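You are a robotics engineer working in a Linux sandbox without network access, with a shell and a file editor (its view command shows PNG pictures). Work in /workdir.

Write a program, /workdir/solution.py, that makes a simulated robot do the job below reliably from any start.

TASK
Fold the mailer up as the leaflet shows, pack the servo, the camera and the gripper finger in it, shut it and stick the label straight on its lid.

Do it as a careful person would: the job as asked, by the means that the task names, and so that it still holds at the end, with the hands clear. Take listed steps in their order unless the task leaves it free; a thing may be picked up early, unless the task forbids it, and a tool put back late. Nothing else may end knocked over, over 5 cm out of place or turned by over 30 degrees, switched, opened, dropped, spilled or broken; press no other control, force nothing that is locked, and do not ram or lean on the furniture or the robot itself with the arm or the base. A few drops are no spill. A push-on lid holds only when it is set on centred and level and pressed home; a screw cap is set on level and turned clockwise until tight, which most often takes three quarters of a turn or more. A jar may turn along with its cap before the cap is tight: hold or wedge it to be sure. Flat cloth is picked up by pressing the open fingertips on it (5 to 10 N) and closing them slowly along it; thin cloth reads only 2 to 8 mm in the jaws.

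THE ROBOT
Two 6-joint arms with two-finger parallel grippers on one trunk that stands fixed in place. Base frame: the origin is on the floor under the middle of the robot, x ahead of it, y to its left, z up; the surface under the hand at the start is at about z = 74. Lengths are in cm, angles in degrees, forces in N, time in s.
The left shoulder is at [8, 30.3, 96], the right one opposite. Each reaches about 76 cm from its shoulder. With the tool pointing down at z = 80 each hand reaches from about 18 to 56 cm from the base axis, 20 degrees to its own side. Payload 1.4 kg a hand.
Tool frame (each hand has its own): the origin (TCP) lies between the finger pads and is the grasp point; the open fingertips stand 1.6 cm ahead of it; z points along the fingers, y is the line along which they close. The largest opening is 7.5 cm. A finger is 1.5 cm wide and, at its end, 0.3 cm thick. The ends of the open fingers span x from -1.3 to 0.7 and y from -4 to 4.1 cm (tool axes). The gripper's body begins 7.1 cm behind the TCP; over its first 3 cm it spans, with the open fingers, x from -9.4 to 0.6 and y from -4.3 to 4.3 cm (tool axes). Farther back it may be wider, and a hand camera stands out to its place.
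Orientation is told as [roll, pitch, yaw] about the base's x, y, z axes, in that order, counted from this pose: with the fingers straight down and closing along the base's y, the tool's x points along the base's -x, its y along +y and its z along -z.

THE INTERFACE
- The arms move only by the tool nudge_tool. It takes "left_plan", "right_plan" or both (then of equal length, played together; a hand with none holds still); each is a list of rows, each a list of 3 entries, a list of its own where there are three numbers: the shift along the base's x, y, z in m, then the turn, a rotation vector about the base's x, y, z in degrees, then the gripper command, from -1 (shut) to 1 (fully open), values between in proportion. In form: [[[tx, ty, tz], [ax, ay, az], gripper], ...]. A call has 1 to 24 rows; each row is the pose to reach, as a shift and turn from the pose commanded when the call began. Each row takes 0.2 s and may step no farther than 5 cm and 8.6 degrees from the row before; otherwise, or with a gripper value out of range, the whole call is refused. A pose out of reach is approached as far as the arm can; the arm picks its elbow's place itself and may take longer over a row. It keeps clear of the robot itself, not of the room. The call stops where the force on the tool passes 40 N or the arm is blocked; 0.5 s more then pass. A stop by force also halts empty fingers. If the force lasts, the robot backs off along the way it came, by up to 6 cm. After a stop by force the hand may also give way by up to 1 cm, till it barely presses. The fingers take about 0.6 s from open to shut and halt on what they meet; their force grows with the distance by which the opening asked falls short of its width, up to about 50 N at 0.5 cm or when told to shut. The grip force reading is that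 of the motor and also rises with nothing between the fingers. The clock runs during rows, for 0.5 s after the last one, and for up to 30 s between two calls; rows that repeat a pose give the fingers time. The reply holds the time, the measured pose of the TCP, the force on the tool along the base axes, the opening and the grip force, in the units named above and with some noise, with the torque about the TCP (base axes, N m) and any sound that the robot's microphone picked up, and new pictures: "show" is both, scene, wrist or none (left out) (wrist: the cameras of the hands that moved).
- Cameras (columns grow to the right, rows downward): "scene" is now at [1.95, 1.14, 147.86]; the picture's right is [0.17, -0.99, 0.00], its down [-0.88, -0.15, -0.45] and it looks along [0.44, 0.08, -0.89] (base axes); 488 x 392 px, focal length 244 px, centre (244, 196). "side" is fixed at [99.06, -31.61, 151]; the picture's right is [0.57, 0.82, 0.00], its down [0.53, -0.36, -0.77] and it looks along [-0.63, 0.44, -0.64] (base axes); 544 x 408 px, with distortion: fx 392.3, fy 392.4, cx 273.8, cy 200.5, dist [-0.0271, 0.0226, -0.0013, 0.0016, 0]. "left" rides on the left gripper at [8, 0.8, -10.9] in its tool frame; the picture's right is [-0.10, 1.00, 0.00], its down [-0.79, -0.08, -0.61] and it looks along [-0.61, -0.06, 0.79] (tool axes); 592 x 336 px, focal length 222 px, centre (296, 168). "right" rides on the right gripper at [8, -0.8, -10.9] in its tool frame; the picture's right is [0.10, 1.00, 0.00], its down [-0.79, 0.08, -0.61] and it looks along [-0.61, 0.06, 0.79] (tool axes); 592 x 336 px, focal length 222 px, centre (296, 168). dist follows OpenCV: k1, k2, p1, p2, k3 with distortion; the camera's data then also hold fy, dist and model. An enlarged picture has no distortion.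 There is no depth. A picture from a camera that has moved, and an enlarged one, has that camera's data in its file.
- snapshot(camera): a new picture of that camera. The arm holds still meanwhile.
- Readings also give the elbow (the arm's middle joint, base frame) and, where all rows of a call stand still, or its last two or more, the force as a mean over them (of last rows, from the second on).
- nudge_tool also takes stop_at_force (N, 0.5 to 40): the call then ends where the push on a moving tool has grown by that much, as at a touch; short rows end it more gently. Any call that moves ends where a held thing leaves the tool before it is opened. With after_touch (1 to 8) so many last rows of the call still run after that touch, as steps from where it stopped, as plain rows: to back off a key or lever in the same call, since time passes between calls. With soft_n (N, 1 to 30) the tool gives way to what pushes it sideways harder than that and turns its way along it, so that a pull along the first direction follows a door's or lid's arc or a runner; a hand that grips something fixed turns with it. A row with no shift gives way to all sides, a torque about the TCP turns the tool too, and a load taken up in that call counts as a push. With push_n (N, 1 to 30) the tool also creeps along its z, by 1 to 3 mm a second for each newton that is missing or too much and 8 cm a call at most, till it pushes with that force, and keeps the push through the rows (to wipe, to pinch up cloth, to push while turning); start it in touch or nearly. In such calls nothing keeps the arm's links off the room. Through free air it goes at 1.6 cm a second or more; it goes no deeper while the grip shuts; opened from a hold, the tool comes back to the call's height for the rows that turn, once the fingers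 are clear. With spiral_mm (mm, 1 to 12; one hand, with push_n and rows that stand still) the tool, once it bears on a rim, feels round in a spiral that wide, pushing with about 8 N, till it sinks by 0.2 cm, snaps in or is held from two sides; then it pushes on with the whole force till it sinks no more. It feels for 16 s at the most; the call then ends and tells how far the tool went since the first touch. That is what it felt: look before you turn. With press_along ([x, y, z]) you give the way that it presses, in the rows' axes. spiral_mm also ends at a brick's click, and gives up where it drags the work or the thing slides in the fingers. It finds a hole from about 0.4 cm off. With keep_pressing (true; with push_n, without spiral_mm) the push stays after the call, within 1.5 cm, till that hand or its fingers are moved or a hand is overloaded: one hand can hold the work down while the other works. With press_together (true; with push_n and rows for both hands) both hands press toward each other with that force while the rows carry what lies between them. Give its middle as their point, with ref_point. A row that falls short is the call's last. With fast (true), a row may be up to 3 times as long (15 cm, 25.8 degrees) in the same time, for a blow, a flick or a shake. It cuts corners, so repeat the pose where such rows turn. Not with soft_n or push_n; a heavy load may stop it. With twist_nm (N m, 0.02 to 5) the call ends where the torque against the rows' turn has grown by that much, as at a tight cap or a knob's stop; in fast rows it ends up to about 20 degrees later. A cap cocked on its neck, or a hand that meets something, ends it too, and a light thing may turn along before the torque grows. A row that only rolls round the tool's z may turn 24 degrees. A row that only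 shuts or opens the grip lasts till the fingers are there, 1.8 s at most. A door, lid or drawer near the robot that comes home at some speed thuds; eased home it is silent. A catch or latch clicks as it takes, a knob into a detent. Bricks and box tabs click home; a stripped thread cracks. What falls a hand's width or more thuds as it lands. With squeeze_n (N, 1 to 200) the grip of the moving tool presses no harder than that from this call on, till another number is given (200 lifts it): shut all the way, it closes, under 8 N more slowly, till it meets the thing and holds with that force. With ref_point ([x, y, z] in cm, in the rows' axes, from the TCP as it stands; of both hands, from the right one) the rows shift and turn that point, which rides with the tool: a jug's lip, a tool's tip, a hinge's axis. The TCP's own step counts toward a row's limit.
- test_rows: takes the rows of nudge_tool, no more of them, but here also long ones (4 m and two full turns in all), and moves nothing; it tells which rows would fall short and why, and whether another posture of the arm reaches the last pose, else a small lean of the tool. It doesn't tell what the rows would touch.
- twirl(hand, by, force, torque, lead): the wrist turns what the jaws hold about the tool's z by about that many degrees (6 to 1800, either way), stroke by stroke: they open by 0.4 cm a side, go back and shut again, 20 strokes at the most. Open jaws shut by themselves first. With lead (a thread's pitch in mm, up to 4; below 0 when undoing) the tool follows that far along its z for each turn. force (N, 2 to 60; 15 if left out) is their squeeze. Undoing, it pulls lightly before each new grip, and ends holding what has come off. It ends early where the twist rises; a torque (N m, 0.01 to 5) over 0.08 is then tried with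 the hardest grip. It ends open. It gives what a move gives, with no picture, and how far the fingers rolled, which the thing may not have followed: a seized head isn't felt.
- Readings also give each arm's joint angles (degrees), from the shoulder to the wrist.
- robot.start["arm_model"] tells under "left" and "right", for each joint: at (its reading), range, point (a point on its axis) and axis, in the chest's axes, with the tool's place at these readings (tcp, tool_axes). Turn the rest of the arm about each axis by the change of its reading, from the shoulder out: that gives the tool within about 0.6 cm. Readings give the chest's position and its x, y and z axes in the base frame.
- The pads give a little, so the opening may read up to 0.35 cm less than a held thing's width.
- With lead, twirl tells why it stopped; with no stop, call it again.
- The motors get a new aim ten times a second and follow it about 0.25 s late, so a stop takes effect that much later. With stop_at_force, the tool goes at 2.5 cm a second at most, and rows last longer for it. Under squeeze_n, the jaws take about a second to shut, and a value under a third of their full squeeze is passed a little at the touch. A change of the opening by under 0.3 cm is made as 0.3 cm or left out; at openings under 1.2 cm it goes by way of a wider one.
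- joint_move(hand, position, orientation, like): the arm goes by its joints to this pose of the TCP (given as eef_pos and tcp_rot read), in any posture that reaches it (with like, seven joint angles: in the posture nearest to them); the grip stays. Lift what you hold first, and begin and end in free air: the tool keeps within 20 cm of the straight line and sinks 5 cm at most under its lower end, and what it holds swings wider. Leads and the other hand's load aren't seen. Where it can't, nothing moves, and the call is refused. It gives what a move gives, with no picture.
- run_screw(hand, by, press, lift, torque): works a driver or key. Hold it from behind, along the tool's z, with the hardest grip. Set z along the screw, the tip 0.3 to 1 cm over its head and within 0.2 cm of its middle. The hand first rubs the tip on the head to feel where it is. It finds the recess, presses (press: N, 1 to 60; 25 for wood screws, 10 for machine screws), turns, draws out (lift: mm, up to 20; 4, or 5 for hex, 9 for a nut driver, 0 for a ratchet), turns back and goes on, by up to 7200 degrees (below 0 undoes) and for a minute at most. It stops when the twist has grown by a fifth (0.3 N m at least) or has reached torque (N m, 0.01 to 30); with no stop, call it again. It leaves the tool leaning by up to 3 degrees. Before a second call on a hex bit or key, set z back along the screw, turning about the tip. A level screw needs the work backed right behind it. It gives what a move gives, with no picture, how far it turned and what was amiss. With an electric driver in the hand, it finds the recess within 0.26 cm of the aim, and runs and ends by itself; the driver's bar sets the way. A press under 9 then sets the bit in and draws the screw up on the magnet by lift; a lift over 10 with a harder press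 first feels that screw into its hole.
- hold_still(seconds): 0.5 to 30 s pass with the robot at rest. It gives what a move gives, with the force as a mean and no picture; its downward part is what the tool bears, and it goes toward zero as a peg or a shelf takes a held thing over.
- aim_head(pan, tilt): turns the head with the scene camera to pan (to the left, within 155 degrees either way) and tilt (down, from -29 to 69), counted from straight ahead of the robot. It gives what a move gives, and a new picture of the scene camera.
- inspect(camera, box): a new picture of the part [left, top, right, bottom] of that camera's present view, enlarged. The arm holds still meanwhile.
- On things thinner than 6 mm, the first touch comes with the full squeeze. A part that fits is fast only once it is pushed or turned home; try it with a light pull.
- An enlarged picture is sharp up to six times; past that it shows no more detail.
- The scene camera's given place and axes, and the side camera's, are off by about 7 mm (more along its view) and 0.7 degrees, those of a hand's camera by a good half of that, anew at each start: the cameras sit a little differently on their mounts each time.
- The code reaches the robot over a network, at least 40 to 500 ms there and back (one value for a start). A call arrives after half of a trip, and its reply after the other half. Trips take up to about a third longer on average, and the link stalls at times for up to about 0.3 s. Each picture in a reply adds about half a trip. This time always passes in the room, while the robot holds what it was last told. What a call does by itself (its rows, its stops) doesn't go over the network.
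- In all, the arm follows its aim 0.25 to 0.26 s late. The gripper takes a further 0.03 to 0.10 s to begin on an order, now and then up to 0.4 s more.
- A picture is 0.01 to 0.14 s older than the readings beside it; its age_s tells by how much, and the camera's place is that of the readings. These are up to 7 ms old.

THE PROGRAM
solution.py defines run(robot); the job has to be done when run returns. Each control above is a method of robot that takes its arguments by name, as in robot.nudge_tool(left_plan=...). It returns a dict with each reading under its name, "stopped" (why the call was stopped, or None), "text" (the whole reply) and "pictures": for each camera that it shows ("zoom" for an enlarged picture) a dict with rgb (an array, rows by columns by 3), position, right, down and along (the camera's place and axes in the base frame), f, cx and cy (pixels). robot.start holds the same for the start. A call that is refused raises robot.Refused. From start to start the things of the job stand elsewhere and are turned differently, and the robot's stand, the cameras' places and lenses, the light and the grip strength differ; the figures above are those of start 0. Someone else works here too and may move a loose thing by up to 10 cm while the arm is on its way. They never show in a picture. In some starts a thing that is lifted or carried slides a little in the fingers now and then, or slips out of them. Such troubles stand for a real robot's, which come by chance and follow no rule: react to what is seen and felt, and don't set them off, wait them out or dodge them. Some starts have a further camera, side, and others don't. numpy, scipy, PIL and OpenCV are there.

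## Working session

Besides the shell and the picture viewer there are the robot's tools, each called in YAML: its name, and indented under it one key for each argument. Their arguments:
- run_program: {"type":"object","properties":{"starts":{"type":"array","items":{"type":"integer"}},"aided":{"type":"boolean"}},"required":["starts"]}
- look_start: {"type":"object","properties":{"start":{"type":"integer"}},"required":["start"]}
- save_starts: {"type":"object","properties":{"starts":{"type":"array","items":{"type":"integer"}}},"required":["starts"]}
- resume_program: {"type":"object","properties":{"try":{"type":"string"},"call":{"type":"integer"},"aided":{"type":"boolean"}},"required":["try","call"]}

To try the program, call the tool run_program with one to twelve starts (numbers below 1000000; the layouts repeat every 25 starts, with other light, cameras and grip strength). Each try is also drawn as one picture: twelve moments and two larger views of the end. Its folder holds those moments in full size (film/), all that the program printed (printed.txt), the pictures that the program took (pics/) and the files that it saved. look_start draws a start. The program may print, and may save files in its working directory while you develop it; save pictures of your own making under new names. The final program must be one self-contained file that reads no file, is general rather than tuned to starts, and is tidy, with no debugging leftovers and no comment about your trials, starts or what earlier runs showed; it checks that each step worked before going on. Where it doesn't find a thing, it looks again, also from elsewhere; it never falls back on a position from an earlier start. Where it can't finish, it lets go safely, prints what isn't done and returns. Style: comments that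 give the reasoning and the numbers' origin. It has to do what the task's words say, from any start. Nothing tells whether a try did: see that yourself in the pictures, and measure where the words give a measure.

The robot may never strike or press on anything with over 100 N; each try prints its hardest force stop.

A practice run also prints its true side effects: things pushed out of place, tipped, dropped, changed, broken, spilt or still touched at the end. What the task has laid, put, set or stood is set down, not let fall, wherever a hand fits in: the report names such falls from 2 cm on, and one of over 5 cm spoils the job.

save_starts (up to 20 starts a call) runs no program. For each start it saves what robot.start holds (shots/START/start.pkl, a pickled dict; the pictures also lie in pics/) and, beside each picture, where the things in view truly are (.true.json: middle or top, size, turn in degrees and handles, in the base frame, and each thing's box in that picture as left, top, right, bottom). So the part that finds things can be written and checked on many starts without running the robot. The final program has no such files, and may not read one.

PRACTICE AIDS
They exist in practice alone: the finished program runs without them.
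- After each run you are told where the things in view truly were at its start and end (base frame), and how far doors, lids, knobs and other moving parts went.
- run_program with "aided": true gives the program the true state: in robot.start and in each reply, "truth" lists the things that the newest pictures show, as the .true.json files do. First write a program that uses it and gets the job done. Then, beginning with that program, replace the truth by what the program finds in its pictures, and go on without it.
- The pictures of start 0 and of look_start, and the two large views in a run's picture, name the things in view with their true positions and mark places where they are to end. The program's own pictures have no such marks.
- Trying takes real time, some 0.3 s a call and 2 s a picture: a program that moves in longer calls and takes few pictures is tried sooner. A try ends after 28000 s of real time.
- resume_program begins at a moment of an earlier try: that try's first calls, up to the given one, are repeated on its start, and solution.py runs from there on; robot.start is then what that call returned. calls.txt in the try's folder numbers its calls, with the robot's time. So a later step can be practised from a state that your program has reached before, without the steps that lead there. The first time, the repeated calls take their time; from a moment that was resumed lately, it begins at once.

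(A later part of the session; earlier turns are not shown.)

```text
truly, at the start (base frame, cm): mailer middle [47.6, -10.9, 74.1], turned -113.0 degrees; servo middle [41.4, 41.0, 74.9], turned 12.0 degrees; mailer inside top [48.0, -11.1, 74.3], turned -113.0 degrees; camera middle [39.4, 15.8, 74.9], turned 131.0 degrees; gripper finger middle [53.7, 34.1, 74.9], turned -50.0 degrees; label middle [56.3, -36.9, 81.5], turned -120.0 degrees; mailer left front ear middle [43.6, 4.0, 74.1], turned to -0.0 degrees (shut 90.0, open 0.0); mailer right inner wall middle [39.7, -30.0, 74.1], turned to 0.0 degrees (shut 90.0, open 0.0); mailer right wall top middle [41.1, -26.6, 74.1], turned to 0.0 degrees (shut 90.0, open 0.0); mailer front wall middle [38.8, -7.3, 74.1], turned to 0.0 degrees (shut 90.0, open 0.0); mailer right outer wall middle [42.5, -23.1, 74.1], turned to 0.0 degrees (shut 90.0, open 0.0); mailer right front ear middle [34.2, -18.6, 74.1], turned to -0.0 degrees (shut 90.0, open 0.0); mailer left wall top middle [54.1, 4.8, 74.1], turned to 0.0 degrees (shut 90.0, open 0.0); mailer left inner wall middle [55.6, 8.2, 74.1], turned to 0.0 degrees (shut 90.0, open 0.0); mailer left outer wall middle [52.7, 1.3, 74.1], turned to 0.0 degrees (shut 90.0, open 0.0); mailer right back ear middle [51.6, -25.8, 74.1], turned to 0.0 degrees (shut 90.0, open 0.0)
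truly, at the end (base frame, cm): mailer middle [42.0, 0.3, 74.1], turned -79.0 degrees; servo middle [40.3, 4.9, 75.2], turned 9.0 degrees; mailer inside top [42.4, 0.4, 74.3], turned -79.0 degrees; camera middle [42.9, -4.6, 75.2], turned -170.0 degrees; gripper finger middle [42.7, -0.3, 75.2], turned 12.0 degrees; label middle [42.9, -1.9, 81.0], turned -79.0 degrees; mailer left wall top middle [40.1, 9.6, 81.0], turned to 78.4 degrees (shut 90.0, open 0.0); mailer left front ear middle [36.8, 9.0, 77.5], turned to 89.6 degrees (shut 90.0, open 0.0); mailer right wall top middle [43.9, -9.0, 81.0], turned to 89.0 degrees (shut 90.0, open 0.0); mailer right front ear middle [40.5, -9.7, 77.5], turned to 89.6 degrees (shut 90.0, open 0.0); mailer left outer wall middle [40.1, 10.0, 77.6], turned to 89.7 degrees (shut 90.0, open 0.0); mailer left inner wall middle [40.2, 9.3, 77.7], turned to 100.9 degrees (shut 90.0, open 0.0); mailer left lid wing middle [40.3, 8.9, 78.2], turned to 89.1 degrees (shut 90.0, open 0.0); mailer left back ear middle [43.4, 10.3, 77.4], turned to 89.6 degrees (shut 90.0, open 0.0); mailer right outer wall middle [44.0, -9.3, 77.6], turned to 89.6 degrees (shut 90.0, open 0.0); label feeder middle [60.0, -39.0, 77.7], turned -120.0 degrees
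truly, parts that move: mailer left front ear turns from 90 (shut) to 0 (open) degrees: -0 at the start, -37.4 to 172 on the way, 89.6 at the end; mailer right inner wall turns from 90 (shut) to 0 (open) degrees: 0 at the start, 0 to 135.4 on the way, 91 at the end; mailer right wall top turns from 90 (shut) to 0 (open) degrees: 0 at the start, -2 to 91.3 on the way, 89 at the end; mailer front wall turns from 90 (shut) to 0 (open) degrees: 0 at the start, 0 to 150.1 on the way, 89.3 at the end; mailer right outer wall turns from 90 (shut) to 0 (open) degrees: 0 at the start, -0.1 to 90.4 on the way, 89.6 at the end; mailer right front ear turns from 90 (shut) to 0 (open) degrees: -0 at the start, -37.4 to 172 on the way, 89.6 at the end; mailer left wall top turns from 90 (shut) to 0 (open) degrees: 0 at the start, -2.1 to 80.8 on the way, 78.4 at the end; mailer left inner wall turns from 90 (shut) to 0 (open) degrees: 0 at the start, 0 to 140.5 on the way, 100.9 at the end
The mailer is folded, packed, shut and labelled.

start 367: the program ran to its end; ended at 918 s after 696 calls; force stops 0; side effects: none; picture: runs/121_start367/film.png
truly, at the start (base frame, cm): mailer middle [52.0, -23.9, 74.1], turned 22.0 degrees; servo middle [28.2, 13.5, 74.9], turned -163.0 degrees; mailer inside top [51.8, -23.6, 74.3], turned 22.0 degrees; camera middle [45.5, 13.7, 74.9], turned 113.0 degrees; gripper finger middle [40.7, 31.3, 74.9], turned 42.0 degrees; label middle [43.3, -46.0, 81.5], turned -120.0 degrees; mailer left back ear middle [37.1, -19.7, 74.1], turned to 0.0 degrees (shut 90.0, open 0.0); mailer left lid wing middle [34.5, -10.4, 74.1], turned to 0.0 degrees (shut 90.0, open 0.0); mailer left outer wall middle [39.7, -28.8,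 74.1], turned to 0.0 degrees (shut 90.0, open 0.0); mailer left wall top middle [36.2, -30.2, 74.1], turned to 0.0 degrees (shut 90.0, open 0.0); mailer tuck flap middle [41.6, 2.1, 74.1], turned to -0.0 degrees (shut 90.0, open 0.0); mailer left inner wall middle [32.8, -31.6, 74.1], turned to 0.0 degrees (shut 90.0, open 0.0); mailer back wall middle [48.4, -15.1, 74.1], turned to -0.0 degrees (shut 90.0, open 0.0); mailer lid middle [45.0, -6.3, 74.1], turned to -0.0 degrees (shut 90.0, open 0.0); mailer left front ear middle [44.1, -37.2, 74.1], turned to -0.0 degrees (shut 90.0, open 0.0); mailer front wall middle [55.5, -32.8, 74.1], turned to 0.0 degrees (shut 90.0, open 0.0)
truly, at the end (base frame, cm): mailer middle [40.6, 1.7, 74.1], turned -82.0 degrees; servo middle [38.3, 6.1, 75.2], turned -174.0 degrees; mailer inside top [41.0, 1.8, 74.3], turned -82.0 degrees; camera middle [40.6, -3.2, 75.2], turned -174.0 degrees; gripper finger middle [41.4, 1.3, 75.2], turned 7.0 degrees; label middle [41.5, -0.6, 80.9], turned -82.0 degrees; label feeder middle [47.0, -48.2, 77.7], turned -120.0 degrees; light switch rocker middle [55.0, 48.4, 119.3], turned to 7.0 degrees (shut -7.0, open 7.0); mailer left wall top middle [39.3, 11.2, 81.0], turned to 88.6 degrees (shut 90.0, open 0.0); mailer left front ear middle [35.9, 10.7, 77.5], turned to 89.5 degrees (shut 90.0, open 0.0); mailer left outer wall middle [39.3, 11.5, 77.6], turned to 89.6 degrees (shut 90.0, open 0.0); mailer left lid wing middle [39.5, 10.4, 78.2], turned to 88.7 degrees (shut 90.0, open 0.0); mailer left inner wall middle [39.4, 10.8, 77.6], turned to 91.2 degrees (shut 90.0, open 0.0); mailer left back ear middle [42.6, 11.6, 77.4], turned to 89.6 degrees (shut 90.0, open 0.0); mailer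 right wall top middle [41.9, -7.7, 81.0], turned to 86.5 degrees (shut 90.0, open 0.0); mailer right front ear middle [38.5, -8.1, 77.5], turned to 89.6 degrees (shut 90.0, open 0.0)
truly, parts that move: mailer left back ear turns from 90 (shut) to 0 (open) degrees: 0 at the start, -0.1 to 172 on the way, 89.6 at the end; mailer left lid wing turns from 90 (shut) to 0 (open) degrees: 0 at the start, -0.7 to 95.1 on the way, 88.7 at the end; mailer left outer wall turns from 90 (shut) to 0 (open) degrees: 0 at the start, 0 to 90.4 on the way, 89.6 at the end; mailer left wall top turns from 90 (shut) to 0 (open) degrees: 0 at the start, -1.7 to 90.8 on the way, 88.6 at the end; mailer tuck flap turns from 90 (shut) to 0 (open) degrees: -0 at the start, -0.6 to 125.6 on the way, 88.5 at the end; mailer left inner wall turns from 90 (shut) to 0 (open) degrees: 0 at the start, 0 to 140.3 on the way, 91.2 at the end; mailer back wall turns from 90 (shut) to 0 (open) degrees: -0 at the start, -0.1 to 91.1 on the way, 91.1 at the end; mailer lid turns from 90 (shut) to 0 (open) degrees: -0 at the start, -1.4 to 91.1 on the way, 91.1 at the end
Trouble with the left wall: the left wall's tabs did not click home.
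Trouble in packing the servo: a move ended early: stopped in row 1 (left hand): the held thing left the tool; the commanded pose is now the measured one.
Trouble in packing the gripper finger: a move ended early: stopped in row 3 (left hand): the held thing left the tool; the commanded pose is now the measured one.
The mailer is folded, packed, shut and labelled.

start 368: the program ran to its end; ended at 751 s after 530 calls; force stops 0; side effects: none; picture: runs/121_start368/film.png
truly, at the start (base frame, cm): mailer middle [43.8, -4.4, 74.1], turned -100.0 degrees; servo middle [55.2, 24.0, 74.9], turned 94.0 degrees; mailer inside top [44.2, -4.5, 74.3], turned -100.0 degrees; camera middle [36.4, 23.0, 74.9], turned -147.0 degrees; gripper finger middle [46.1, 30.4, 74.9], turned -74.0 degrees; label middle [36.3, -40.7, 81.5], turned -119.0 degrees; mailer right front ear middle [32.4, -14.8, 74.1], turned to -0.0 degrees (shut 90.0, open 0.0); mailer front wall middle [34.4, -2.8, 74.1], turned to 0.0 degrees (shut 90.0, open 0.0); mailer right outer wall middle [41.5, -17.5, 74.1], turned to 0.0 degrees (shut 90.0, open 0.0); mailer right wall top middle [40.8, -21.1, 74.1], turned to 0.0 degrees (shut 90.0, open 0.0); mailer right inner wall middle [40.2, -24.8, 74.1], turned to 0.0 degrees (shut 90.0, open 0.0); mailer left front ear middle [36.6, 9.3, 74.1], turned to -0.0 degrees (shut 90.0, open 0.0); mailer right back ear middle [50.9, -18.1, 74.1], turned to 0.0 degrees (shut 90.0, open 0.0); mailer back wall middle [53.2, -6.1, 74.1], turned to -0.0 degrees (shut 90.0, open 0.0); mailer left outer wall middle [46.1, 8.6, 74.1], turned to 0.0 degrees (shut 90.0, open 0.0); mailer left wall top middle [46.7, 12.3, 74.1], turned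 to 0.0 degrees (shut 90.0, open 0.0)
truly, at the end (base frame, cm): mailer middle [41.2, -0.1, 74.1], turned -83.0 degrees; servo middle [39.6, 4.8, 75.2], turned 8.0 degrees; mailer inside top [41.6, -0.1, 74.3], turned -83.0 degrees; camera middle [41.0, -5.0, 75.2], turned -176.0 degrees; gripper finger middle [41.6, -0.6, 75.2], turned 5.0 degrees; label middle [42.0, -2.5, 80.9], turned -83.0 degrees; label feeder middle [40.0, -42.8, 77.7], turned -119.0 degrees; mailer left wall top middle [40.0, 9.3, 81.0], turned to 89.5 degrees (shut 90.0, open 0.0); mailer right wall top middle [42.5, -9.6, 81.0], turned to 88.9 degrees (shut 90.0, open 0.0); mailer right front ear middle [39.1, -10.0, 77.5], turned to 89.5 degrees (shut 90.0, open 0.0); mailer left front ear middle [36.6, 8.9, 77.5], turned to 89.6 degrees (shut 90.0, open 0.0); mailer left outer wall middle [40.0, 9.7, 77.6], turned to 89.6 degrees (shut 90.0, open 0.0); mailer left lid wing middle [40.2, 8.6, 78.2], turned to 88.6 degrees (shut 90.0, open 0.0); mailer left inner wall middle [40.1, 9.0, 77.6], turned to 90.4 degrees (shut 90.0, open 0.0); mailer right outer wall middle [42.5, -9.9, 77.6], turned to 89.6 degrees (shut 90.0, open 0.0); mailer right lid wing middle [42.5, -8.8, 78.2], turned to 88.1 degrees (shut 90.0, open 0.0)
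truly, parts that move: mailer right front ear turns from 90 (shut) to 0 (open) degrees: -0 at the start, -58.9 to 172 on the way, 89.5 at the end; mailer front wall turns from 90 (shut) to 0 (open) degrees: 0 at the start, 0 to 156.5 on the way, 89.3 at the end; mailer right outer wall turns from 90 (shut) to 0 (open) degrees: 0 at the start, -0.1 to 90.4 on the way, 89.6 at the end; mailer right wall top turns from 90 (shut) to 0 (open) degrees: 0 at the start, -1.8 to 91.6 on the way, 88.9 at the end; mailer right inner wall turns from 90 (shut) to 0 (open) degrees: 0 at the start, 0 to 131.2 on the way, 91.4 at the end; mailer left front ear turns from 90 (shut) to 0 (open) degrees: -0 at the start, -58.9 to 172 on the way, 89.6 at the end; mailer right back ear turns from 90 (shut) to 0 (open) degrees: 0 at the start, 0 to 172 on the way, 89.6 at the end; mailer back wall turns from 90 (shut) to 0 (open) degrees: -0 at the start, -0 to 91.1 on the way, 91.1 at the end
The mailer is folded, packed, shut and labelled.

start 369: the program ran to its end; ended at 754 s after 562 calls; force stops 0; side effects: none; picture: runs/121_start369/film.png
truly, at the start (base frame, cm): mailer middle [36.0, -4.2, 74.1], turned -108.0 degrees; servo middle [52.2, 34.7, 74.9], turned -130.0 degrees; mailer inside top [36.4, -4.3, 74.3], turned -108.0 degrees; camera middle [34.4, 29.0, 74.9], turned -117.0 degrees; gripper finger middle [47.3, 25.9, 74.9], turned -160.0 degrees; label middle [50.7, -32.7, 81.5], turned -81.0 degrees; mailer front wall middle [27.0, -1.2, 74.1], turned to 0.0 degrees (shut 90.0, open 0.0); mailer right front ear middle [23.3, -12.9, 74.1], turned to -0.0 degrees (shut 90.0, open 0.0); mailer right outer wall middle [32.0, -16.8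, 74.1], turned to 0.0 degrees (shut 90.0, open 0.0); mailer right wall top middle [30.8, -20.3, 74.1], turned to 0.0 degrees (shut 90.0, open 0.0); mailer left front ear middle [30.9, 10.4, 74.1], turned to -0.0 degrees (shut 90.0, open 0.0); mailer left inner wall middle [42.4, 15.5, 74.1], turned to 0.0 degrees (shut 90.0, open 0.0); mailer left wall top middle [41.3, 12.0, 74.1], turned to 0.0 degrees (shut 90.0, open 0.0); mailer right inner wall middle [29.7, -23.8, 74.1], turned to 0.0 degrees (shut 90.0, open 0.0); mailer left outer wall middle [40.1, 8.4, 74.1], turned to 0.0 degrees (shut 90.0, open 0.0); mailer right back ear middle [41.2, -18.7, 74.1], turned to 0.0 degrees (shut 90.0, open 0.0)
truly, at the end (base frame, cm): mailer middle [42.4, 1.6, 74.1], turned -80.0 degrees; servo middle [40.3, 5.7, 75.2], turned -169.0 degrees; mailer inside top [42.8, 1.7, 74.3], turned -80.0 degrees; camera middle [42.6, -3.3, 75.2], turned -172.0 degrees; gripper finger middle [41.9, 1.1, 75.2], turned -170.0 degrees; label middle [43.7, -0.7, 80.9], turned -79.0 degrees; mailer left wall top middle [40.7, 11.0, 81.0], turned to 88.7 degrees (shut 90.0, open 0.0); mailer left front ear middle [37.3, 10.4, 77.5], turned to 89.5 degrees (shut 90.0, open 0.0); label feeder middle [55.0, -32.0, 77.7], turned -81.0 degrees; mailer left outer wall middle [40.7, 11.3, 77.6], turned to 89.6 degrees (shut 90.0, open 0.0); mailer left lid wing middle [40.9, 10.3, 78.2], turned to 88.5 degrees (shut 90.0, open 0.0); mailer left inner wall middle [40.8, 10.6, 77.6], turned to 91.2 degrees (shut 90.0, open 0.0); mailer left back ear middle [44.0, 11.6, 77.4], turned to 89.6 degrees (shut 90.0, open 0.0); mailer right wall top middle [44.1, -7.7, 81.0], turned to 87.9 degrees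 (shut 90.0, open 0.0); mailer right front ear middle [40.8, -8.3, 77.5], turned to 89.5 degrees (shut 90.0, open 0.0); mailer right outer wall middle [44.2, -8.1, 77.6], turned to 89.6 degrees (shut 90.0, open 0.0)
truly, parts that move: mailer front wall turns from 90 (shut) to 0 (open) degrees: 0 at the start, 0 to 151.6 on the way, 89.3 at the end; mailer right front ear turns from 90 (shut) to 0 (open) degrees: -0 at the start, -42.3 to 172 on the way, 89.5 at the end; mailer right outer wall turns from 90 (shut) to 0 (open) degrees: 0 at the start, -0.1 to 90.4 on the way, 89.6 at the end; mailer right wall top turns from 90 (shut) to 0 (open) degrees: 0 at the start, -2.1 to 90.5 on the way, 87.9 at the end; mailer left front ear turns from 90 (shut) to 0 (open) degrees: -0 at the start, -42.3 to 172 on the way, 89.5 at the end; mailer left inner wall turns from 90 (shut) to 0 (open) degrees: 0 at the start, 0 to 140.4 on the way, 91.2 at the end; mailer left wall top turns from 90 (shut) to 0 (open) degrees: 0 at the start, -2.2 to 90.9 on the way, 88.7 at the end; mailer right inner wall turns from 90 (shut) to 0 (open) degrees: 0 at the start, -0.1 to 135.1 on the way, 92.3 at the end
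The mailer is folded, packed, shut and labelled.

start 370: the program ran to its end; ended at 772 s after 533 calls; force stops 0; side effects: none; picture: runs/121_start370/film.png
truly, at the start (base frame, cm): mailer middle [37.8, 4.7, 74.1], turned -108.0 degrees; servo middle [55.5, 27.1, 74.9], turned 138.0 degrees; mailer inside top [38.2, 4.6, 74.3], turned -108.0 degrees; camera middle [32.2, 39.0, 74.9], turned -83.0 degrees; gripper finger middle [41.4, 37.1, 74.9], turned -168.0 degrees; label middle [51.3, -36.5, 81.5], turned -79.0 degrees; mailer right front ear middle [25.1, -4.1, 74.1], turned to -0.0 degrees (shut 90.0, open 0.0); mailer left front ear middle [32.5, 19.2, 74.1], turned to -0.0 degrees (shut 90.0, open 0.0); mailer right outer wall middle [33.8, -7.9, 74.1], turned to 0.0 degrees (shut 90.0, open 0.0); mailer right wall top middle [32.7, -11.5, 74.1], turned to 0.0 degrees (shut 90.0, open 0.0); mailer front wall middle [28.7, 7.6, 74.1], turned to 0.0 degrees (shut 90.0, open 0.0); mailer right inner wall middle [31.6, -15.0, 74.1], turned to 0.0 degrees (shut 90.0, open 0.0); mailer left wall top middle [42.9, 20.9, 74.1], turned to 0.0 degrees (shut 90.0, open 0.0); mailer left inner wall middle [44.0, 24.4, 74.1], turned to 0.0 degrees (shut 90.0, open 0.0); mailer left outer wall middle [41.8, 17.3, 74.1], turned to 0.0 degrees (shut 90.0, open 0.0); mailer right back ear middle [43.1, -9.8, 74.1], turned to 0.0 degrees (shut 90.0, open 0.0)
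truly, at the end (base frame, cm): mailer middle [41.9, 1.3, 74.1], turned -76.0 degrees; servo middle [39.3, 4.9, 75.2], turned -167.0 degrees; mailer inside top [42.3, 1.4, 74.3], turned -76.0 degrees; camera middle [42.9, -3.7, 75.2], turned -169.0 degrees; gripper finger middle [41.5, 0.6, 75.2], turned -168.0 degrees; label middle [43.3, -1.5, 80.9], turned -76.0 degrees; mailer left wall top middle [39.6, 10.5, 81.0], turned to 88.8 degrees (shut 90.0, open 0.0); label feeder middle [55.5, -35.7, 77.7], turned -79.0 degrees; mailer left front ear middle [36.3, 9.7, 77.5], turned to 89.5 degrees (shut 90.0, open 0.0); mailer left outer wall middle [39.6, 10.8, 77.6], turned to 89.6 degrees (shut 90.0, open 0.0); mailer left lid wing middle [39.9, 9.8, 78.2], turned to 88.1 degrees (shut 90.0, open 0.0); mailer left inner wall middle [39.7, 10.2, 77.6], turned to 91.6 degrees (shut 90.0, open 0.0); mailer left back ear middle [42.9, 11.3, 77.4], turned to 89.6 degrees (shut 90.0, open 0.0); mailer right front ear middle [40.8, -8.8, 77.5], turned to 89.5 degrees (shut 90.0, open 0.0); mailer right wall top middle [44.1, -8.0, 81.0], turned to 89.1 degrees (shut 90.0, open 0.0); mailer right outer wall middle [44.2, -8.3, 77.6], turned to 89.6 degrees (shut 90.0, open 0.0)
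truly, parts that move: mailer right front ear turns from 90 (shut) to 0 (open) degrees: -0 at the start, -44.7 to 172 on the way, 89.5 at the end; mailer left front ear turns from 90 (shut) to 0 (open) degrees: -0 at the start, -44.7 to 172 on the way, 89.5 at the end; mailer right outer wall turns from 90 (shut) to 0 (open) degrees: 0 at the start, -0.1 to 90.4 on the way, 89.6 at the end; mailer right wall top turns from 90 (shut) to 0 (open) degrees: 0 at the start, -2 to 91.5 on the way, 89.1 at the end; mailer front wall turns from 90 (shut) to 0 (open) degrees: 0 at the start, 0 to 152.3 on the way, 89.3 at the end; mailer right inner wall turns from 90 (shut) to 0 (open) degrees: 0 at the start, 0 to 133.5 on the way, 90.7 at the end; mailer left wall top turns from 90 (shut) to 0 (open) degrees: 0 at the start, -2.4 to 91.4 on the way, 88.8 at the end; mailer left inner wall turns from 90 (shut) to 0 (open) degrees: 0 at the start, 0 to 140 on the way, 91.6 at the end
Trouble in packing the servo: a move ended early: stopped in row 5 (left hand): the held thing left the tool; the commanded pose is now the measured one.
The mailer is folded, packed, shut and labelled.

start 371: the program ran to its end; ended at 175 s after 104 calls; force stops 0; side effects: none; picture: runs/121_start371/film.png
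truly, at the start (base frame, cm): mailer middle [53.3, -4.4, 74.1], turned 141.0 degrees; servo middle [58.1, 19.0, 74.9], turned 118.0 degrees; mailer inside top [53.0, -4.7, 74.3], turned 141.0 degrees; camera middle [44.2, 28.8, 74.9], turned 86.0 degrees; gripper finger middle [34.3, 21.2, 74.9], turned 70.0 degrees; label middle [40.0, -48.2, 81.5], turned -77.0 degrees; mailer right lid wing middle [32.6, -12.2, 74.1], turned to 0.0 degrees (shut 90.0, open 0.0); mailer right back ear middle [37.8, -4.1, 74.1], turned to 0.0 degrees (shut 90.0, open 0.0); mailer right inner wall middle [37.2, 8.5, 74.1], turned to 0.0 degrees (shut 90.0, open 0.0); mailer lid middle [41.4, -19.2, 74.1], turned to -0.0 degrees (shut 90.0, open 0.0); mailer right wall top middle [40.1, 6.2, 74.1], turned to 0.0 degrees (shut 90.0, open 0.0); mailer tuck flap middle [35.8, -26.2, 74.1], turned to -0.0 degrees (shut 90.0, open 0.0); mailer back wall middle [47.3, -11.9, 74.1], turned to -0.0 degrees (shut 90.0, open 0.0); mailer right outer wall middle [43.0, 3.9, 74.1], turned to 0.0 degrees (shut 90.0, open 0.0); mailer right front ear middle [49.6, 10.6, 74.1], turned to -0.0 degrees (shut 90.0, open 0.0); mailer left lid wing middle [50.1, -26.3, 74.1], turned to 0.0 degrees (shut 90.0, open 0.0)
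truly, at the end (base frame, cm): mailer middle [42.5, -0.1, 74.2], turned -124.0 degrees; servo middle [57.4, 22.0, 74.9], turned 85.0 degrees; mailer inside top [42.8, -0.3, 74.3], turned -124.0 degrees; camera middle [47.2, 33.9, 74.9], turned -1.0 degrees; gripper finger middle [37.1, 38.1, 74.9], turned -2.0 degrees; label middle [40.0, -48.2, 81.5], turned -77.0 degrees; label feeder middle [44.2, -47.2, 77.7], turned -77.0 degrees; mailer right inner wall middle [31.1, -17.3, 74.2], turned to 0.0 degrees (shut 90.0, open 0.0); mailer right wall top middle [33.1, -14.2, 74.2], turned to 0.1 degrees (shut 90.0, open 0.0); mailer left front ear middle [41.4, 15.4, 74.2], turned to 0.3 degrees (shut 90.0, open 0.0); mailer right outer wall middle [35.2, -11.1, 74.2], turned to 0.0 degrees (shut 90.0, open 0.0); mailer right back ear middle [43.6, -15.5, 74.2], turned to -0.0 degrees (shut 90.0, open 0.0); light switch rocker middle [60.0, 53.4, 119.3], turned to 7.0 degrees (shut -7.0, open 7.0); mailer right front ear middle [27.9, -5.1, 74.2], turned to 0.3 degrees (shut 90.0, open 0.0); mailer right lid wing middle [52.1, -19.9, 74.2], turned to 0.2 degrees (shut 90.0, open 0.0); mailer front wall middle [34.6, 5.2, 74.2], turned to 0.0 degrees (shut 90.0, open 0.0)
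truly, parts that move: mailer right lid wing turns from 90 (shut) to 0 (open) degrees: 0 at the start, 0 to 0.2 on the way, 0.2 at the end; mailer right back ear turns from 90 (shut) to 0 (open) degrees: 0 at the start, -0.1 to 0.2 on the way, -0 at the end; mailer right inner wall turns from 90 (shut) to 0 (open) degrees: 0 at the start, 0 to 0.1 on the way, 0 at the end; mailer lid turns from 90 (shut) to 0 (open) degrees: -0 at the start, -0 to -0 on the way, 0 at the end; mailer right wall top turns from 90 (shut) to 0 (open) degrees: 0 at the start, 0 to 0.4 on the way, 0.1 at the end; mailer tuck flap turns from 90 (shut) to 0 (open) degrees: -0 at the start, -0 to 0.3 on the way, 0.3 at the end; mailer back wall turns from 90 (shut) to 0 (open) degrees: -0 at the start, -0.1 to -0 on the way, -0 at the end; mailer right outer wall turns from 90 (shut) to 0 (open) degrees: 0 at the start, 0 to 0 on the way, 0 at the end
Trouble in laying the blank straight: there is no way to move the servo aside.
Trouble in laying the blank straight: there is no way to move the servo aside.
Trouble in laying the blank straight: there is no way to move the servo aside.
Not done: laying the blank straight, bending the inner walls, raising the front wall, folding the right front ear, folding the left front ear, folding the left back ear, folding the right back ear, folding the right side, folding the left side, packing the servo, packing the camera, packing the gripper finger, checking what is packed, bending the wings, bending the flap, shutting the lid, sticking the label on.

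start 372: the program ran to its end; ended at 311 s after 179 calls; force stops 0; side effects: none; picture: runs/121_start372/film.png
truly, at the start (base frame, cm): mailer middle [44.3, 1.7, 74.1], turned 39.0 degrees; servo middle [52.9, 26.8, 74.9], turned 112.0 degrees; mailer inside top [44.0, 2.0, 74.3], turned 39.0 degrees; camera middle [35.6, 40.4, 74.9], turned 45.0 degrees; gripper finger middle [51.3, 42.6, 74.9], turned 87.0 degrees; label middle [48.4, -27.1, 81.5], turned -126.0 degrees; mailer right lid wing middle [41.0, 23.5, 74.1], turned to 0.0 degrees (shut 90.0, open 0.0); mailer tuck flap middle [26.6, 23.3, 74.1], turned to -0.0 degrees (shut 90.0, open 0.0); mailer lid middle [32.3, 16.3, 74.1], turned to -0.0 degrees (shut 90.0, open 0.0); mailer right back ear middle [47.8, 16.7, 74.1], turned to 0.0 degrees (shut 90.0, open 0.0); mailer back wall middle [38.2, 9.1, 74.1], turned to -0.0 degrees (shut 90.0, open 0.0); label feeder middle [51.9, -29.7, 77.7], turned -126.0 degrees; mailer left lid wing middle [23.5, 9.2, 74.1], turned to 0.0 degrees (shut 90.0, open 0.0); mailer left back ear middle [28.8, 1.2, 74.1], turned to 0.0 degrees (shut 90.0, open 0.0); mailer right outer wall middle [54.5, 10.0, 74.1], turned to 0.0 degrees (shut 90.0, open 0.0); mailer right wall top middle [57.4, 12.4, 74.1], turned to 0.0 degrees (shut 90.0, open 0.0)
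truly, at the end (base frame, cm): mailer middle [43.7, 18.7, 74.1], turned -99.0 degrees; servo middle [55.1, 34.1, 74.9], turned 173.0 degrees; mailer inside top [44.1, 18.6, 74.3], turned -99.0 degrees; camera middle [37.1, 44.0, 74.9], turned 1.0 degrees; gripper finger middle [53.2, 43.2, 74.9], turned 107.0 degrees; label middle [48.4, -27.1, 81.5], turned -126.0 degrees; mailer left front ear middle [36.2, 32.2, 74.2], turned to 0.0 degrees (shut 90.0, open 0.0); mailer left inner wall middle [46.6, 38.1, 76.7], turned to 45.2 degrees (shut 90.0, open 0.0); mailer front wall middle [34.3, 20.1, 74.2], turned to 0.1 degrees (shut 90.0, open 0.0); mailer left wall top middle [46.2, 35.5, 74.2], turned to 1.3 degrees (shut 90.0, open 0.0); mailer left outer wall middle [45.7, 31.8, 74.2], turned to 0.4 degrees (shut 90.0, open 0.0); label feeder middle [51.9, -29.7, 77.7], turned -126.0 degrees; mailer right front ear middle [32.6, 8.0, 74.2], turned to 0.1 degrees (shut 90.0, open 0.0); mailer left back ear middle [54.8, 29.4, 74.2], turned to 0.8 degrees (shut 90.0, open 0.0); mailer back wall middle [53.2, 17.3, 74.1], turned to 0.0 degrees (shut 90.0, open 0.0)
truly, parts that move: mailer right lid wing turns from 90 (shut) to 0 (open) degrees: 0 at the start, 0 to 0.2 on the way, 0.2 at the end; mailer tuck flap turns from 90 (shut) to 0 (open) degrees: -0 at the start, -0 to 0.2 on the way, 0.2 at the end; mailer lid turns from 90 (shut) to 0 (open) degrees: -0 at the start, -0 to -0 on the way, 0 at the end; mailer right back ear turns from 90 (shut) to 0 (open) degrees: 0 at the start, 0 to 0.3 on the way, 0.2 at the end; mailer back wall turns from 90 (shut) to 0 (open) degrees: -0 at the start, -0 to -0 on the way, 0 at the end; mailer left lid wing turns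 from 90 (shut) to 0 (open) degrees: 0 at the start, 0 to 1.3 on the way, 1.3 at the end; mailer left back ear turns from 90 (shut) to 0 (open) degrees: 0 at the start, 0 to 0.8 on the way, 0.8 at the end; mailer right outer wall turns from 90 (shut) to 0 (open) degrees: 0 at the start, -0.1 to 0.9 on the way, 0.6 at the end
Trouble in bending the inner walls: the left inner stands at only 18 degrees.
Trouble in raising the front wall: a move ended early: stopped in row 12 (left hand): the arm was blocked (arm near the other arm); the commanded pose is now the measured one.
Trouble in raising the front wall: a move ended early: out of reach.
Trouble in raising the front wall: a move ended early: out of reach.
Not done: raising the front wall, folding the right front ear, folding the left front ear, folding the left back ear, folding the right back ear, folding the right side, folding the left side, packing the servo, packing the camera, packing the gripper finger, checking what is packed, bending the wings, bending the flap, shutting the lid, sticking the label on.

start 373: the program ran to its end; ended at 729 s after 530 calls; force stops 0; side effects: none; picture: runs/121_start373/film.png
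truly, at the start (base frame, cm): mailer middle [42.8, 10.3, 74.1], turned -99.0 degrees; servo middle [25.9, 39.0, 74.9], turned 161.0 degrees; mailer inside top [43.2, 10.2, 74.3], turned -99.0 degrees; camera middle [31.0, 47.8, 74.9], turned 102.0 degrees; gripper finger middle [38.2, 57.5, 74.9], turned 47.0 degrees; label middle [39.7, -29.2, 81.5], turned -92.0 degrees; label feeder middle [44.0, -29.3, 77.7], turned -92.0 degrees; mailer left front ear middle [35.5, 23.9, 74.1], turned to -0.0 degrees (shut 90.0, open 0.0); mailer left wall top middle [45.5, 27.0, 74.1], turned to 0.0 degrees (shut 90.0, open 0.0); mailer left inner wall middle [46.1, 30.6, 74.1], turned to 0.0 degrees (shut 90.0, open 0.0); mailer left outer wall middle [44.9, 23.3, 74.1], turned to 0.0 degrees (shut 90.0, open 0.0); mailer front wall middle [33.4, 11.8, 74.1], turned to 0.0 degrees (shut 90.0, open 0.0); mailer right inner wall middle [39.5, -10.1, 74.1], turned to 0.0 degrees (shut 90.0, open 0.0); mailer right wall top middle [40.1, -6.5, 74.1], turned to 0.0 degrees (shut 90.0, open 0.0); mailer left back ear middle [54.1, 20.8, 74.1], turned to 0.0 degrees (shut 90.0, open 0.0); mailer right outer wall middle [40.7, -2.8, 74.1], turned to 0.0 degrees (shut 90.0, open 0.0)
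truly, at the end (base frame, cm): mailer middle [41.8, 1.8, 74.1], turned -81.0 degrees; servo middle [39.9, 5.9, 75.2], turned -170.0 degrees; mailer inside top [42.2, 1.9, 74.3], turned -81.0 degrees; camera middle [41.9, -2.9, 75.2], turned 8.0 degrees; gripper finger middle [41.8, 1.2, 75.2], turned 8.0 degrees; label middle [42.6, -1.0, 80.9], turned -81.0 degrees; label feeder middle [44.0, -29.3, 77.7], turned -92.0 degrees; mailer left wall top middle [40.3, 11.2, 81.0], turned to 89.2 degrees (shut 90.0, open 0.0); mailer left front ear middle [36.9, 10.7, 77.5], turned to 89.5 degrees (shut 90.0, open 0.0); mailer left outer wall middle [40.3, 11.5, 77.6], turned to 89.6 degrees (shut 90.0, open 0.0); mailer left lid wing middle [40.5, 10.5, 78.2], turned to 88.7 degrees (shut 90.0, open 0.0); mailer left inner wall middle [40.4, 10.9, 77.6], turned to 90.6 degrees (shut 90.0, open 0.0); mailer left back ear middle [43.6, 11.7, 77.4], turned to 89.6 degrees (shut 90.0, open 0.0); mailer right wall top middle [43.2, -7.6, 81.0], turned to 88.5 degrees (shut 90.0, open 0.0); mailer right front ear middle [39.8, -8.1, 77.5], turned to 89.5 degrees (shut 90.0, open 0.0); mailer right outer wall middle [43.3, -7.9, 77.6], turned to 89.6 degrees (shut 90.0, open 0.0)
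truly, parts that move: mailer left front ear turns from 90 (shut) to 0 (open) degrees: -0 at the start, -41.7 to 172 on the way, 89.5 at the end; mailer left wall top turns from 90 (shut) to 0 (open) degrees: 0 at the start, -2 to 91.1 on the way, 89.2 at the end; mailer left inner wall turns from 90 (shut) to 0 (open) degrees: 0 at the start, 0 to 138.5 on the way, 90.6 at the end; mailer left outer wall turns from 90 (shut) to 0 (open) degrees: 0 at the start, -0.1 to 90.4 on the way, 89.6 at the end; mailer front wall turns from 90 (shut) to 0 (open) degrees: 0 at the start, 0 to 151.4 on the way, 89.2 at the end; mailer right inner wall turns from 90 (shut) to 0 (open) degrees: 0 at the start, 0 to 132.4 on the way, 91.4 at the end; mailer right wall top turns from 90 (shut) to 0 (open) degrees: 0 at the start, -1.6 to 90.9 on the way, 88.5 at the end; mailer left back ear turns from 90 (shut) to 0 (open) degrees: 0 at the start, 0 to 172 on the way, 89.6 at the end
The mailer is folded, packed, shut and labelled.

start 374: the program ran to its end; ended at 1047 s after 783 calls; force stops 4, the hardest at 43 N; side effects: none; picture: runs/121_start374/film.png
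truly, at the start (base frame, cm): mailer middle [39.1, -2.2, 74.1], turned -78.0 degrees; servo middle [55.0, 25.8, 74.9], turned 162.0 degrees; mailer inside top [39.5, -2.1, 74.3], turned -78.0 degrees; camera middle [33.8, 30.9, 74.9], turned 19.0 degrees; gripper finger middle [60.8, 35.9, 74.9], turned 12.0 degrees; label middle [53.6, -38.6, 81.5], turned -93.0 degrees; mailer front wall middle [29.8, -4.2, 74.1], turned to 0.0 degrees (shut 90.0, open 0.0); mailer left front ear middle [27.3, 7.8, 74.1], turned to -0.0 degrees (shut 90.0, open 0.0); mailer right front ear middle [32.5, -16.1, 74.1], turned to -0.0 degrees (shut 90.0, open 0.0); mailer left outer wall middle [36.3, 10.8, 74.1], turned to 0.0 degrees (shut 90.0, open 0.0); mailer right outer wall middle [41.9, -15.1, 74.1], turned to 0.0 degrees (shut 90.0, open 0.0); mailer left wall top middle [35.5, 14.4, 74.1], turned to 0.0 degrees (shut 90.0, open 0.0); mailer right wall top middle [42.7, -18.8, 74.1], turned to 0.0 degrees (shut 90.0, open 0.0); mailer back wall middle [48.5, -0.1, 74.1], turned to -0.0 degrees (shut 90.0, open 0.0); mailer left inner wall middle [34.7, 18.0, 74.1], turned to 0.0 degrees (shut 90.0, open 0.0); mailer right inner wall middle [43.5, -22.3, 74.1], turned to 0.0 degrees (shut 90.0, open 0.0)
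truly, at the end (base frame, cm): mailer middle [41.9, 0.3, 74.1], turned -82.0 degrees; servo middle [40.2, 4.4, 75.2], turned -172.0 degrees; mailer inside top [42.3, 0.4, 74.3], turned -82.0 degrees; camera middle [41.9, -4.5, 75.2], turned 8.0 degrees; gripper finger middle [42.5, 0.0, 75.2], turned 7.0 degrees; label middle [42.2, -2.5, 80.9], turned -82.0 degrees; mailer left wall top middle [40.6, 9.8, 81.0], turned to 89.0 degrees (shut 90.0, open 0.0); mailer left front ear middle [37.2, 9.3, 77.5], turned to 89.5 degrees (shut 90.0, open 0.0); mailer right wall top middle [43.2, -9.1, 81.0], turned to 88.2 degrees (shut 90.0, open 0.0); mailer right front ear middle [39.8, -9.6, 77.5], turned to 89.5 degrees (shut 90.0, open 0.0); mailer left outer wall middle [40.6, 10.1, 77.6], turned to 89.6 degrees (shut 90.0, open 0.0); mailer left lid wing middle [40.8, 9.0, 78.2], turned to 88.9 degrees (shut 90.0, open 0.0); mailer left inner wall middle [40.7, 9.4, 77.6], turned to 90.6 degrees (shut 90.0, open 0.0); label feeder middle [57.9, -38.8, 77.7], turned -93.0 degrees; mailer right outer wall middle [43.2, -9.4, 77.6], turned to 89.6 degrees (shut 90.0, open 0.0); mailer left back ear middle [43.9, 10.2, 77.4], turned to 89.6 degrees (shut 90.0, open 0.0)
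truly, parts that move: mailer front wall turns from 90 (shut) to 0 (open) degrees: 0 at the start, 0 to 154.9 on the way, 89.2 at the end; mailer left front ear turns from 90 (shut) to 0 (open) degrees: -0 at the start, -53.6 to 172 on the way, 89.5 at the end; mailer right front ear turns from 90 (shut) to 0 (open) degrees: -0 at the start, -53.6 to 172 on the way, 89.5 at the end; mailer left outer wall turns from 90 (shut) to 0 (open) degrees: 0 at the start, -0.1 to 90.4 on the way, 89.6 at the end; mailer right outer wall turns from 90 (shut) to 0 (open) degrees: 0 at the start, -0.1 to 90.4 on the way, 89.6 at the end; mailer left wall top turns from 90 (shut) to 0 (open) degrees: 0 at the start, -2 to 91 on the way, 89 at the end; mailer right wall top turns from 90 (shut) to 0 (open) degrees: 0 at the start, -1.9 to 91.6 on the way, 88.2 at the end; mailer back wall turns from 90 (shut) to 0 (open) degrees: -0 at the start, -0.1 to 91.5 on the way, 91.1 at the end
Trouble with the left wall: the left wall's tabs did not click home.
Trouble with the left wall: the left wall's tabs did not click home.
Trouble with the left wall: a move ended early: stopped in row 3 (left hand): the force on the tool passed its limit at 42 N (the readings are from after the stop); the commanded pose is now the measured one.
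Trouble in folding the left side: the left wall is not locked.
The mailer is folded, packed, shut and labelled.
```

```bash
cd /workdir; ls runs | tail -14; wc -l src/*.py solution.py; cat runs/121_start371/printed.txt; echo; cat runs/121_start372/printed.txt; ls runs/121_start372 runs/121_start372/film
```

```text
120_start361
120_start362
121_start363
121_start364
121_start365
121_start366
121_start367
121_start368
121_start369
121_start370
121_start371
121_start372
121_start373
121_start374
    27 src/collect.py
    95 src/dry.py
     4 src/ed.py
    54 src/fake.py
   135 src/harness.py
    29 src/off.py
   132 src/p0.py
   276 src/p1.py
   465 src/p2.py
   247 src/p3.py
   258 src/p4.py
   520 src/p5.py
   353 src/p6.py
     9 src/q.py
    28 src/t1.py
    44 src/t2.py
    28 src/t3.py
    12 src/t4.py
    14 src/t5.py
    12 src/t6.py
    18 src/t7.py
  2251 solution.py
  5011 total
Trouble in laying the blank straight: there is no way to move the servo aside.
Trouble in laying the blank straight: there is no way to move the servo aside.
Trouble in laying the blank straight: there is no way to move the servo aside.
Not done: laying the blank straight, bending the inner walls, raising the front wall, folding the right front ear, folding the left front ear, folding the left back ear, folding the right back ear, folding the right side, folding the left side, packing the servo, packing the camera, packing the gripper finger, checking what is packed, bending the wings, bending the flap, shutting the lid, sticking the label on.

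Trouble in bending the inner walls: the left inner stands at only 18 degrees.
Trouble in raising the front wall: a move ended early: stopped in row 12 (left hand): the arm was blocked (arm near the other arm); the commanded pose is now the measured one.
Trouble in raising the front wall: a move ended early: out of reach.
Trouble in raising the front wall: a move ended early: out of reach.
Not done: raising the front wall, folding the right front ear, folding the left front ear, folding the left back ear, folding the right back ear, folding the right side, folding the left side, packing the servo, packing the camera, packing the gripper finger, checking what is packed, bending the wings, bending the flap, shutting the lid, sticking the label on.
runs/121_start372:
calls.txt
film
film.png
pics
printed.txt
solution.py

runs/121_start372/film:
00_0s.png
01_20s.png
02_35s.png
03_57s.png
04_74s.png
05_96s.png
06_115s.png
07_148s.png
08_170s.png
09_214s.png
10_252s.png
11_311s.png
```

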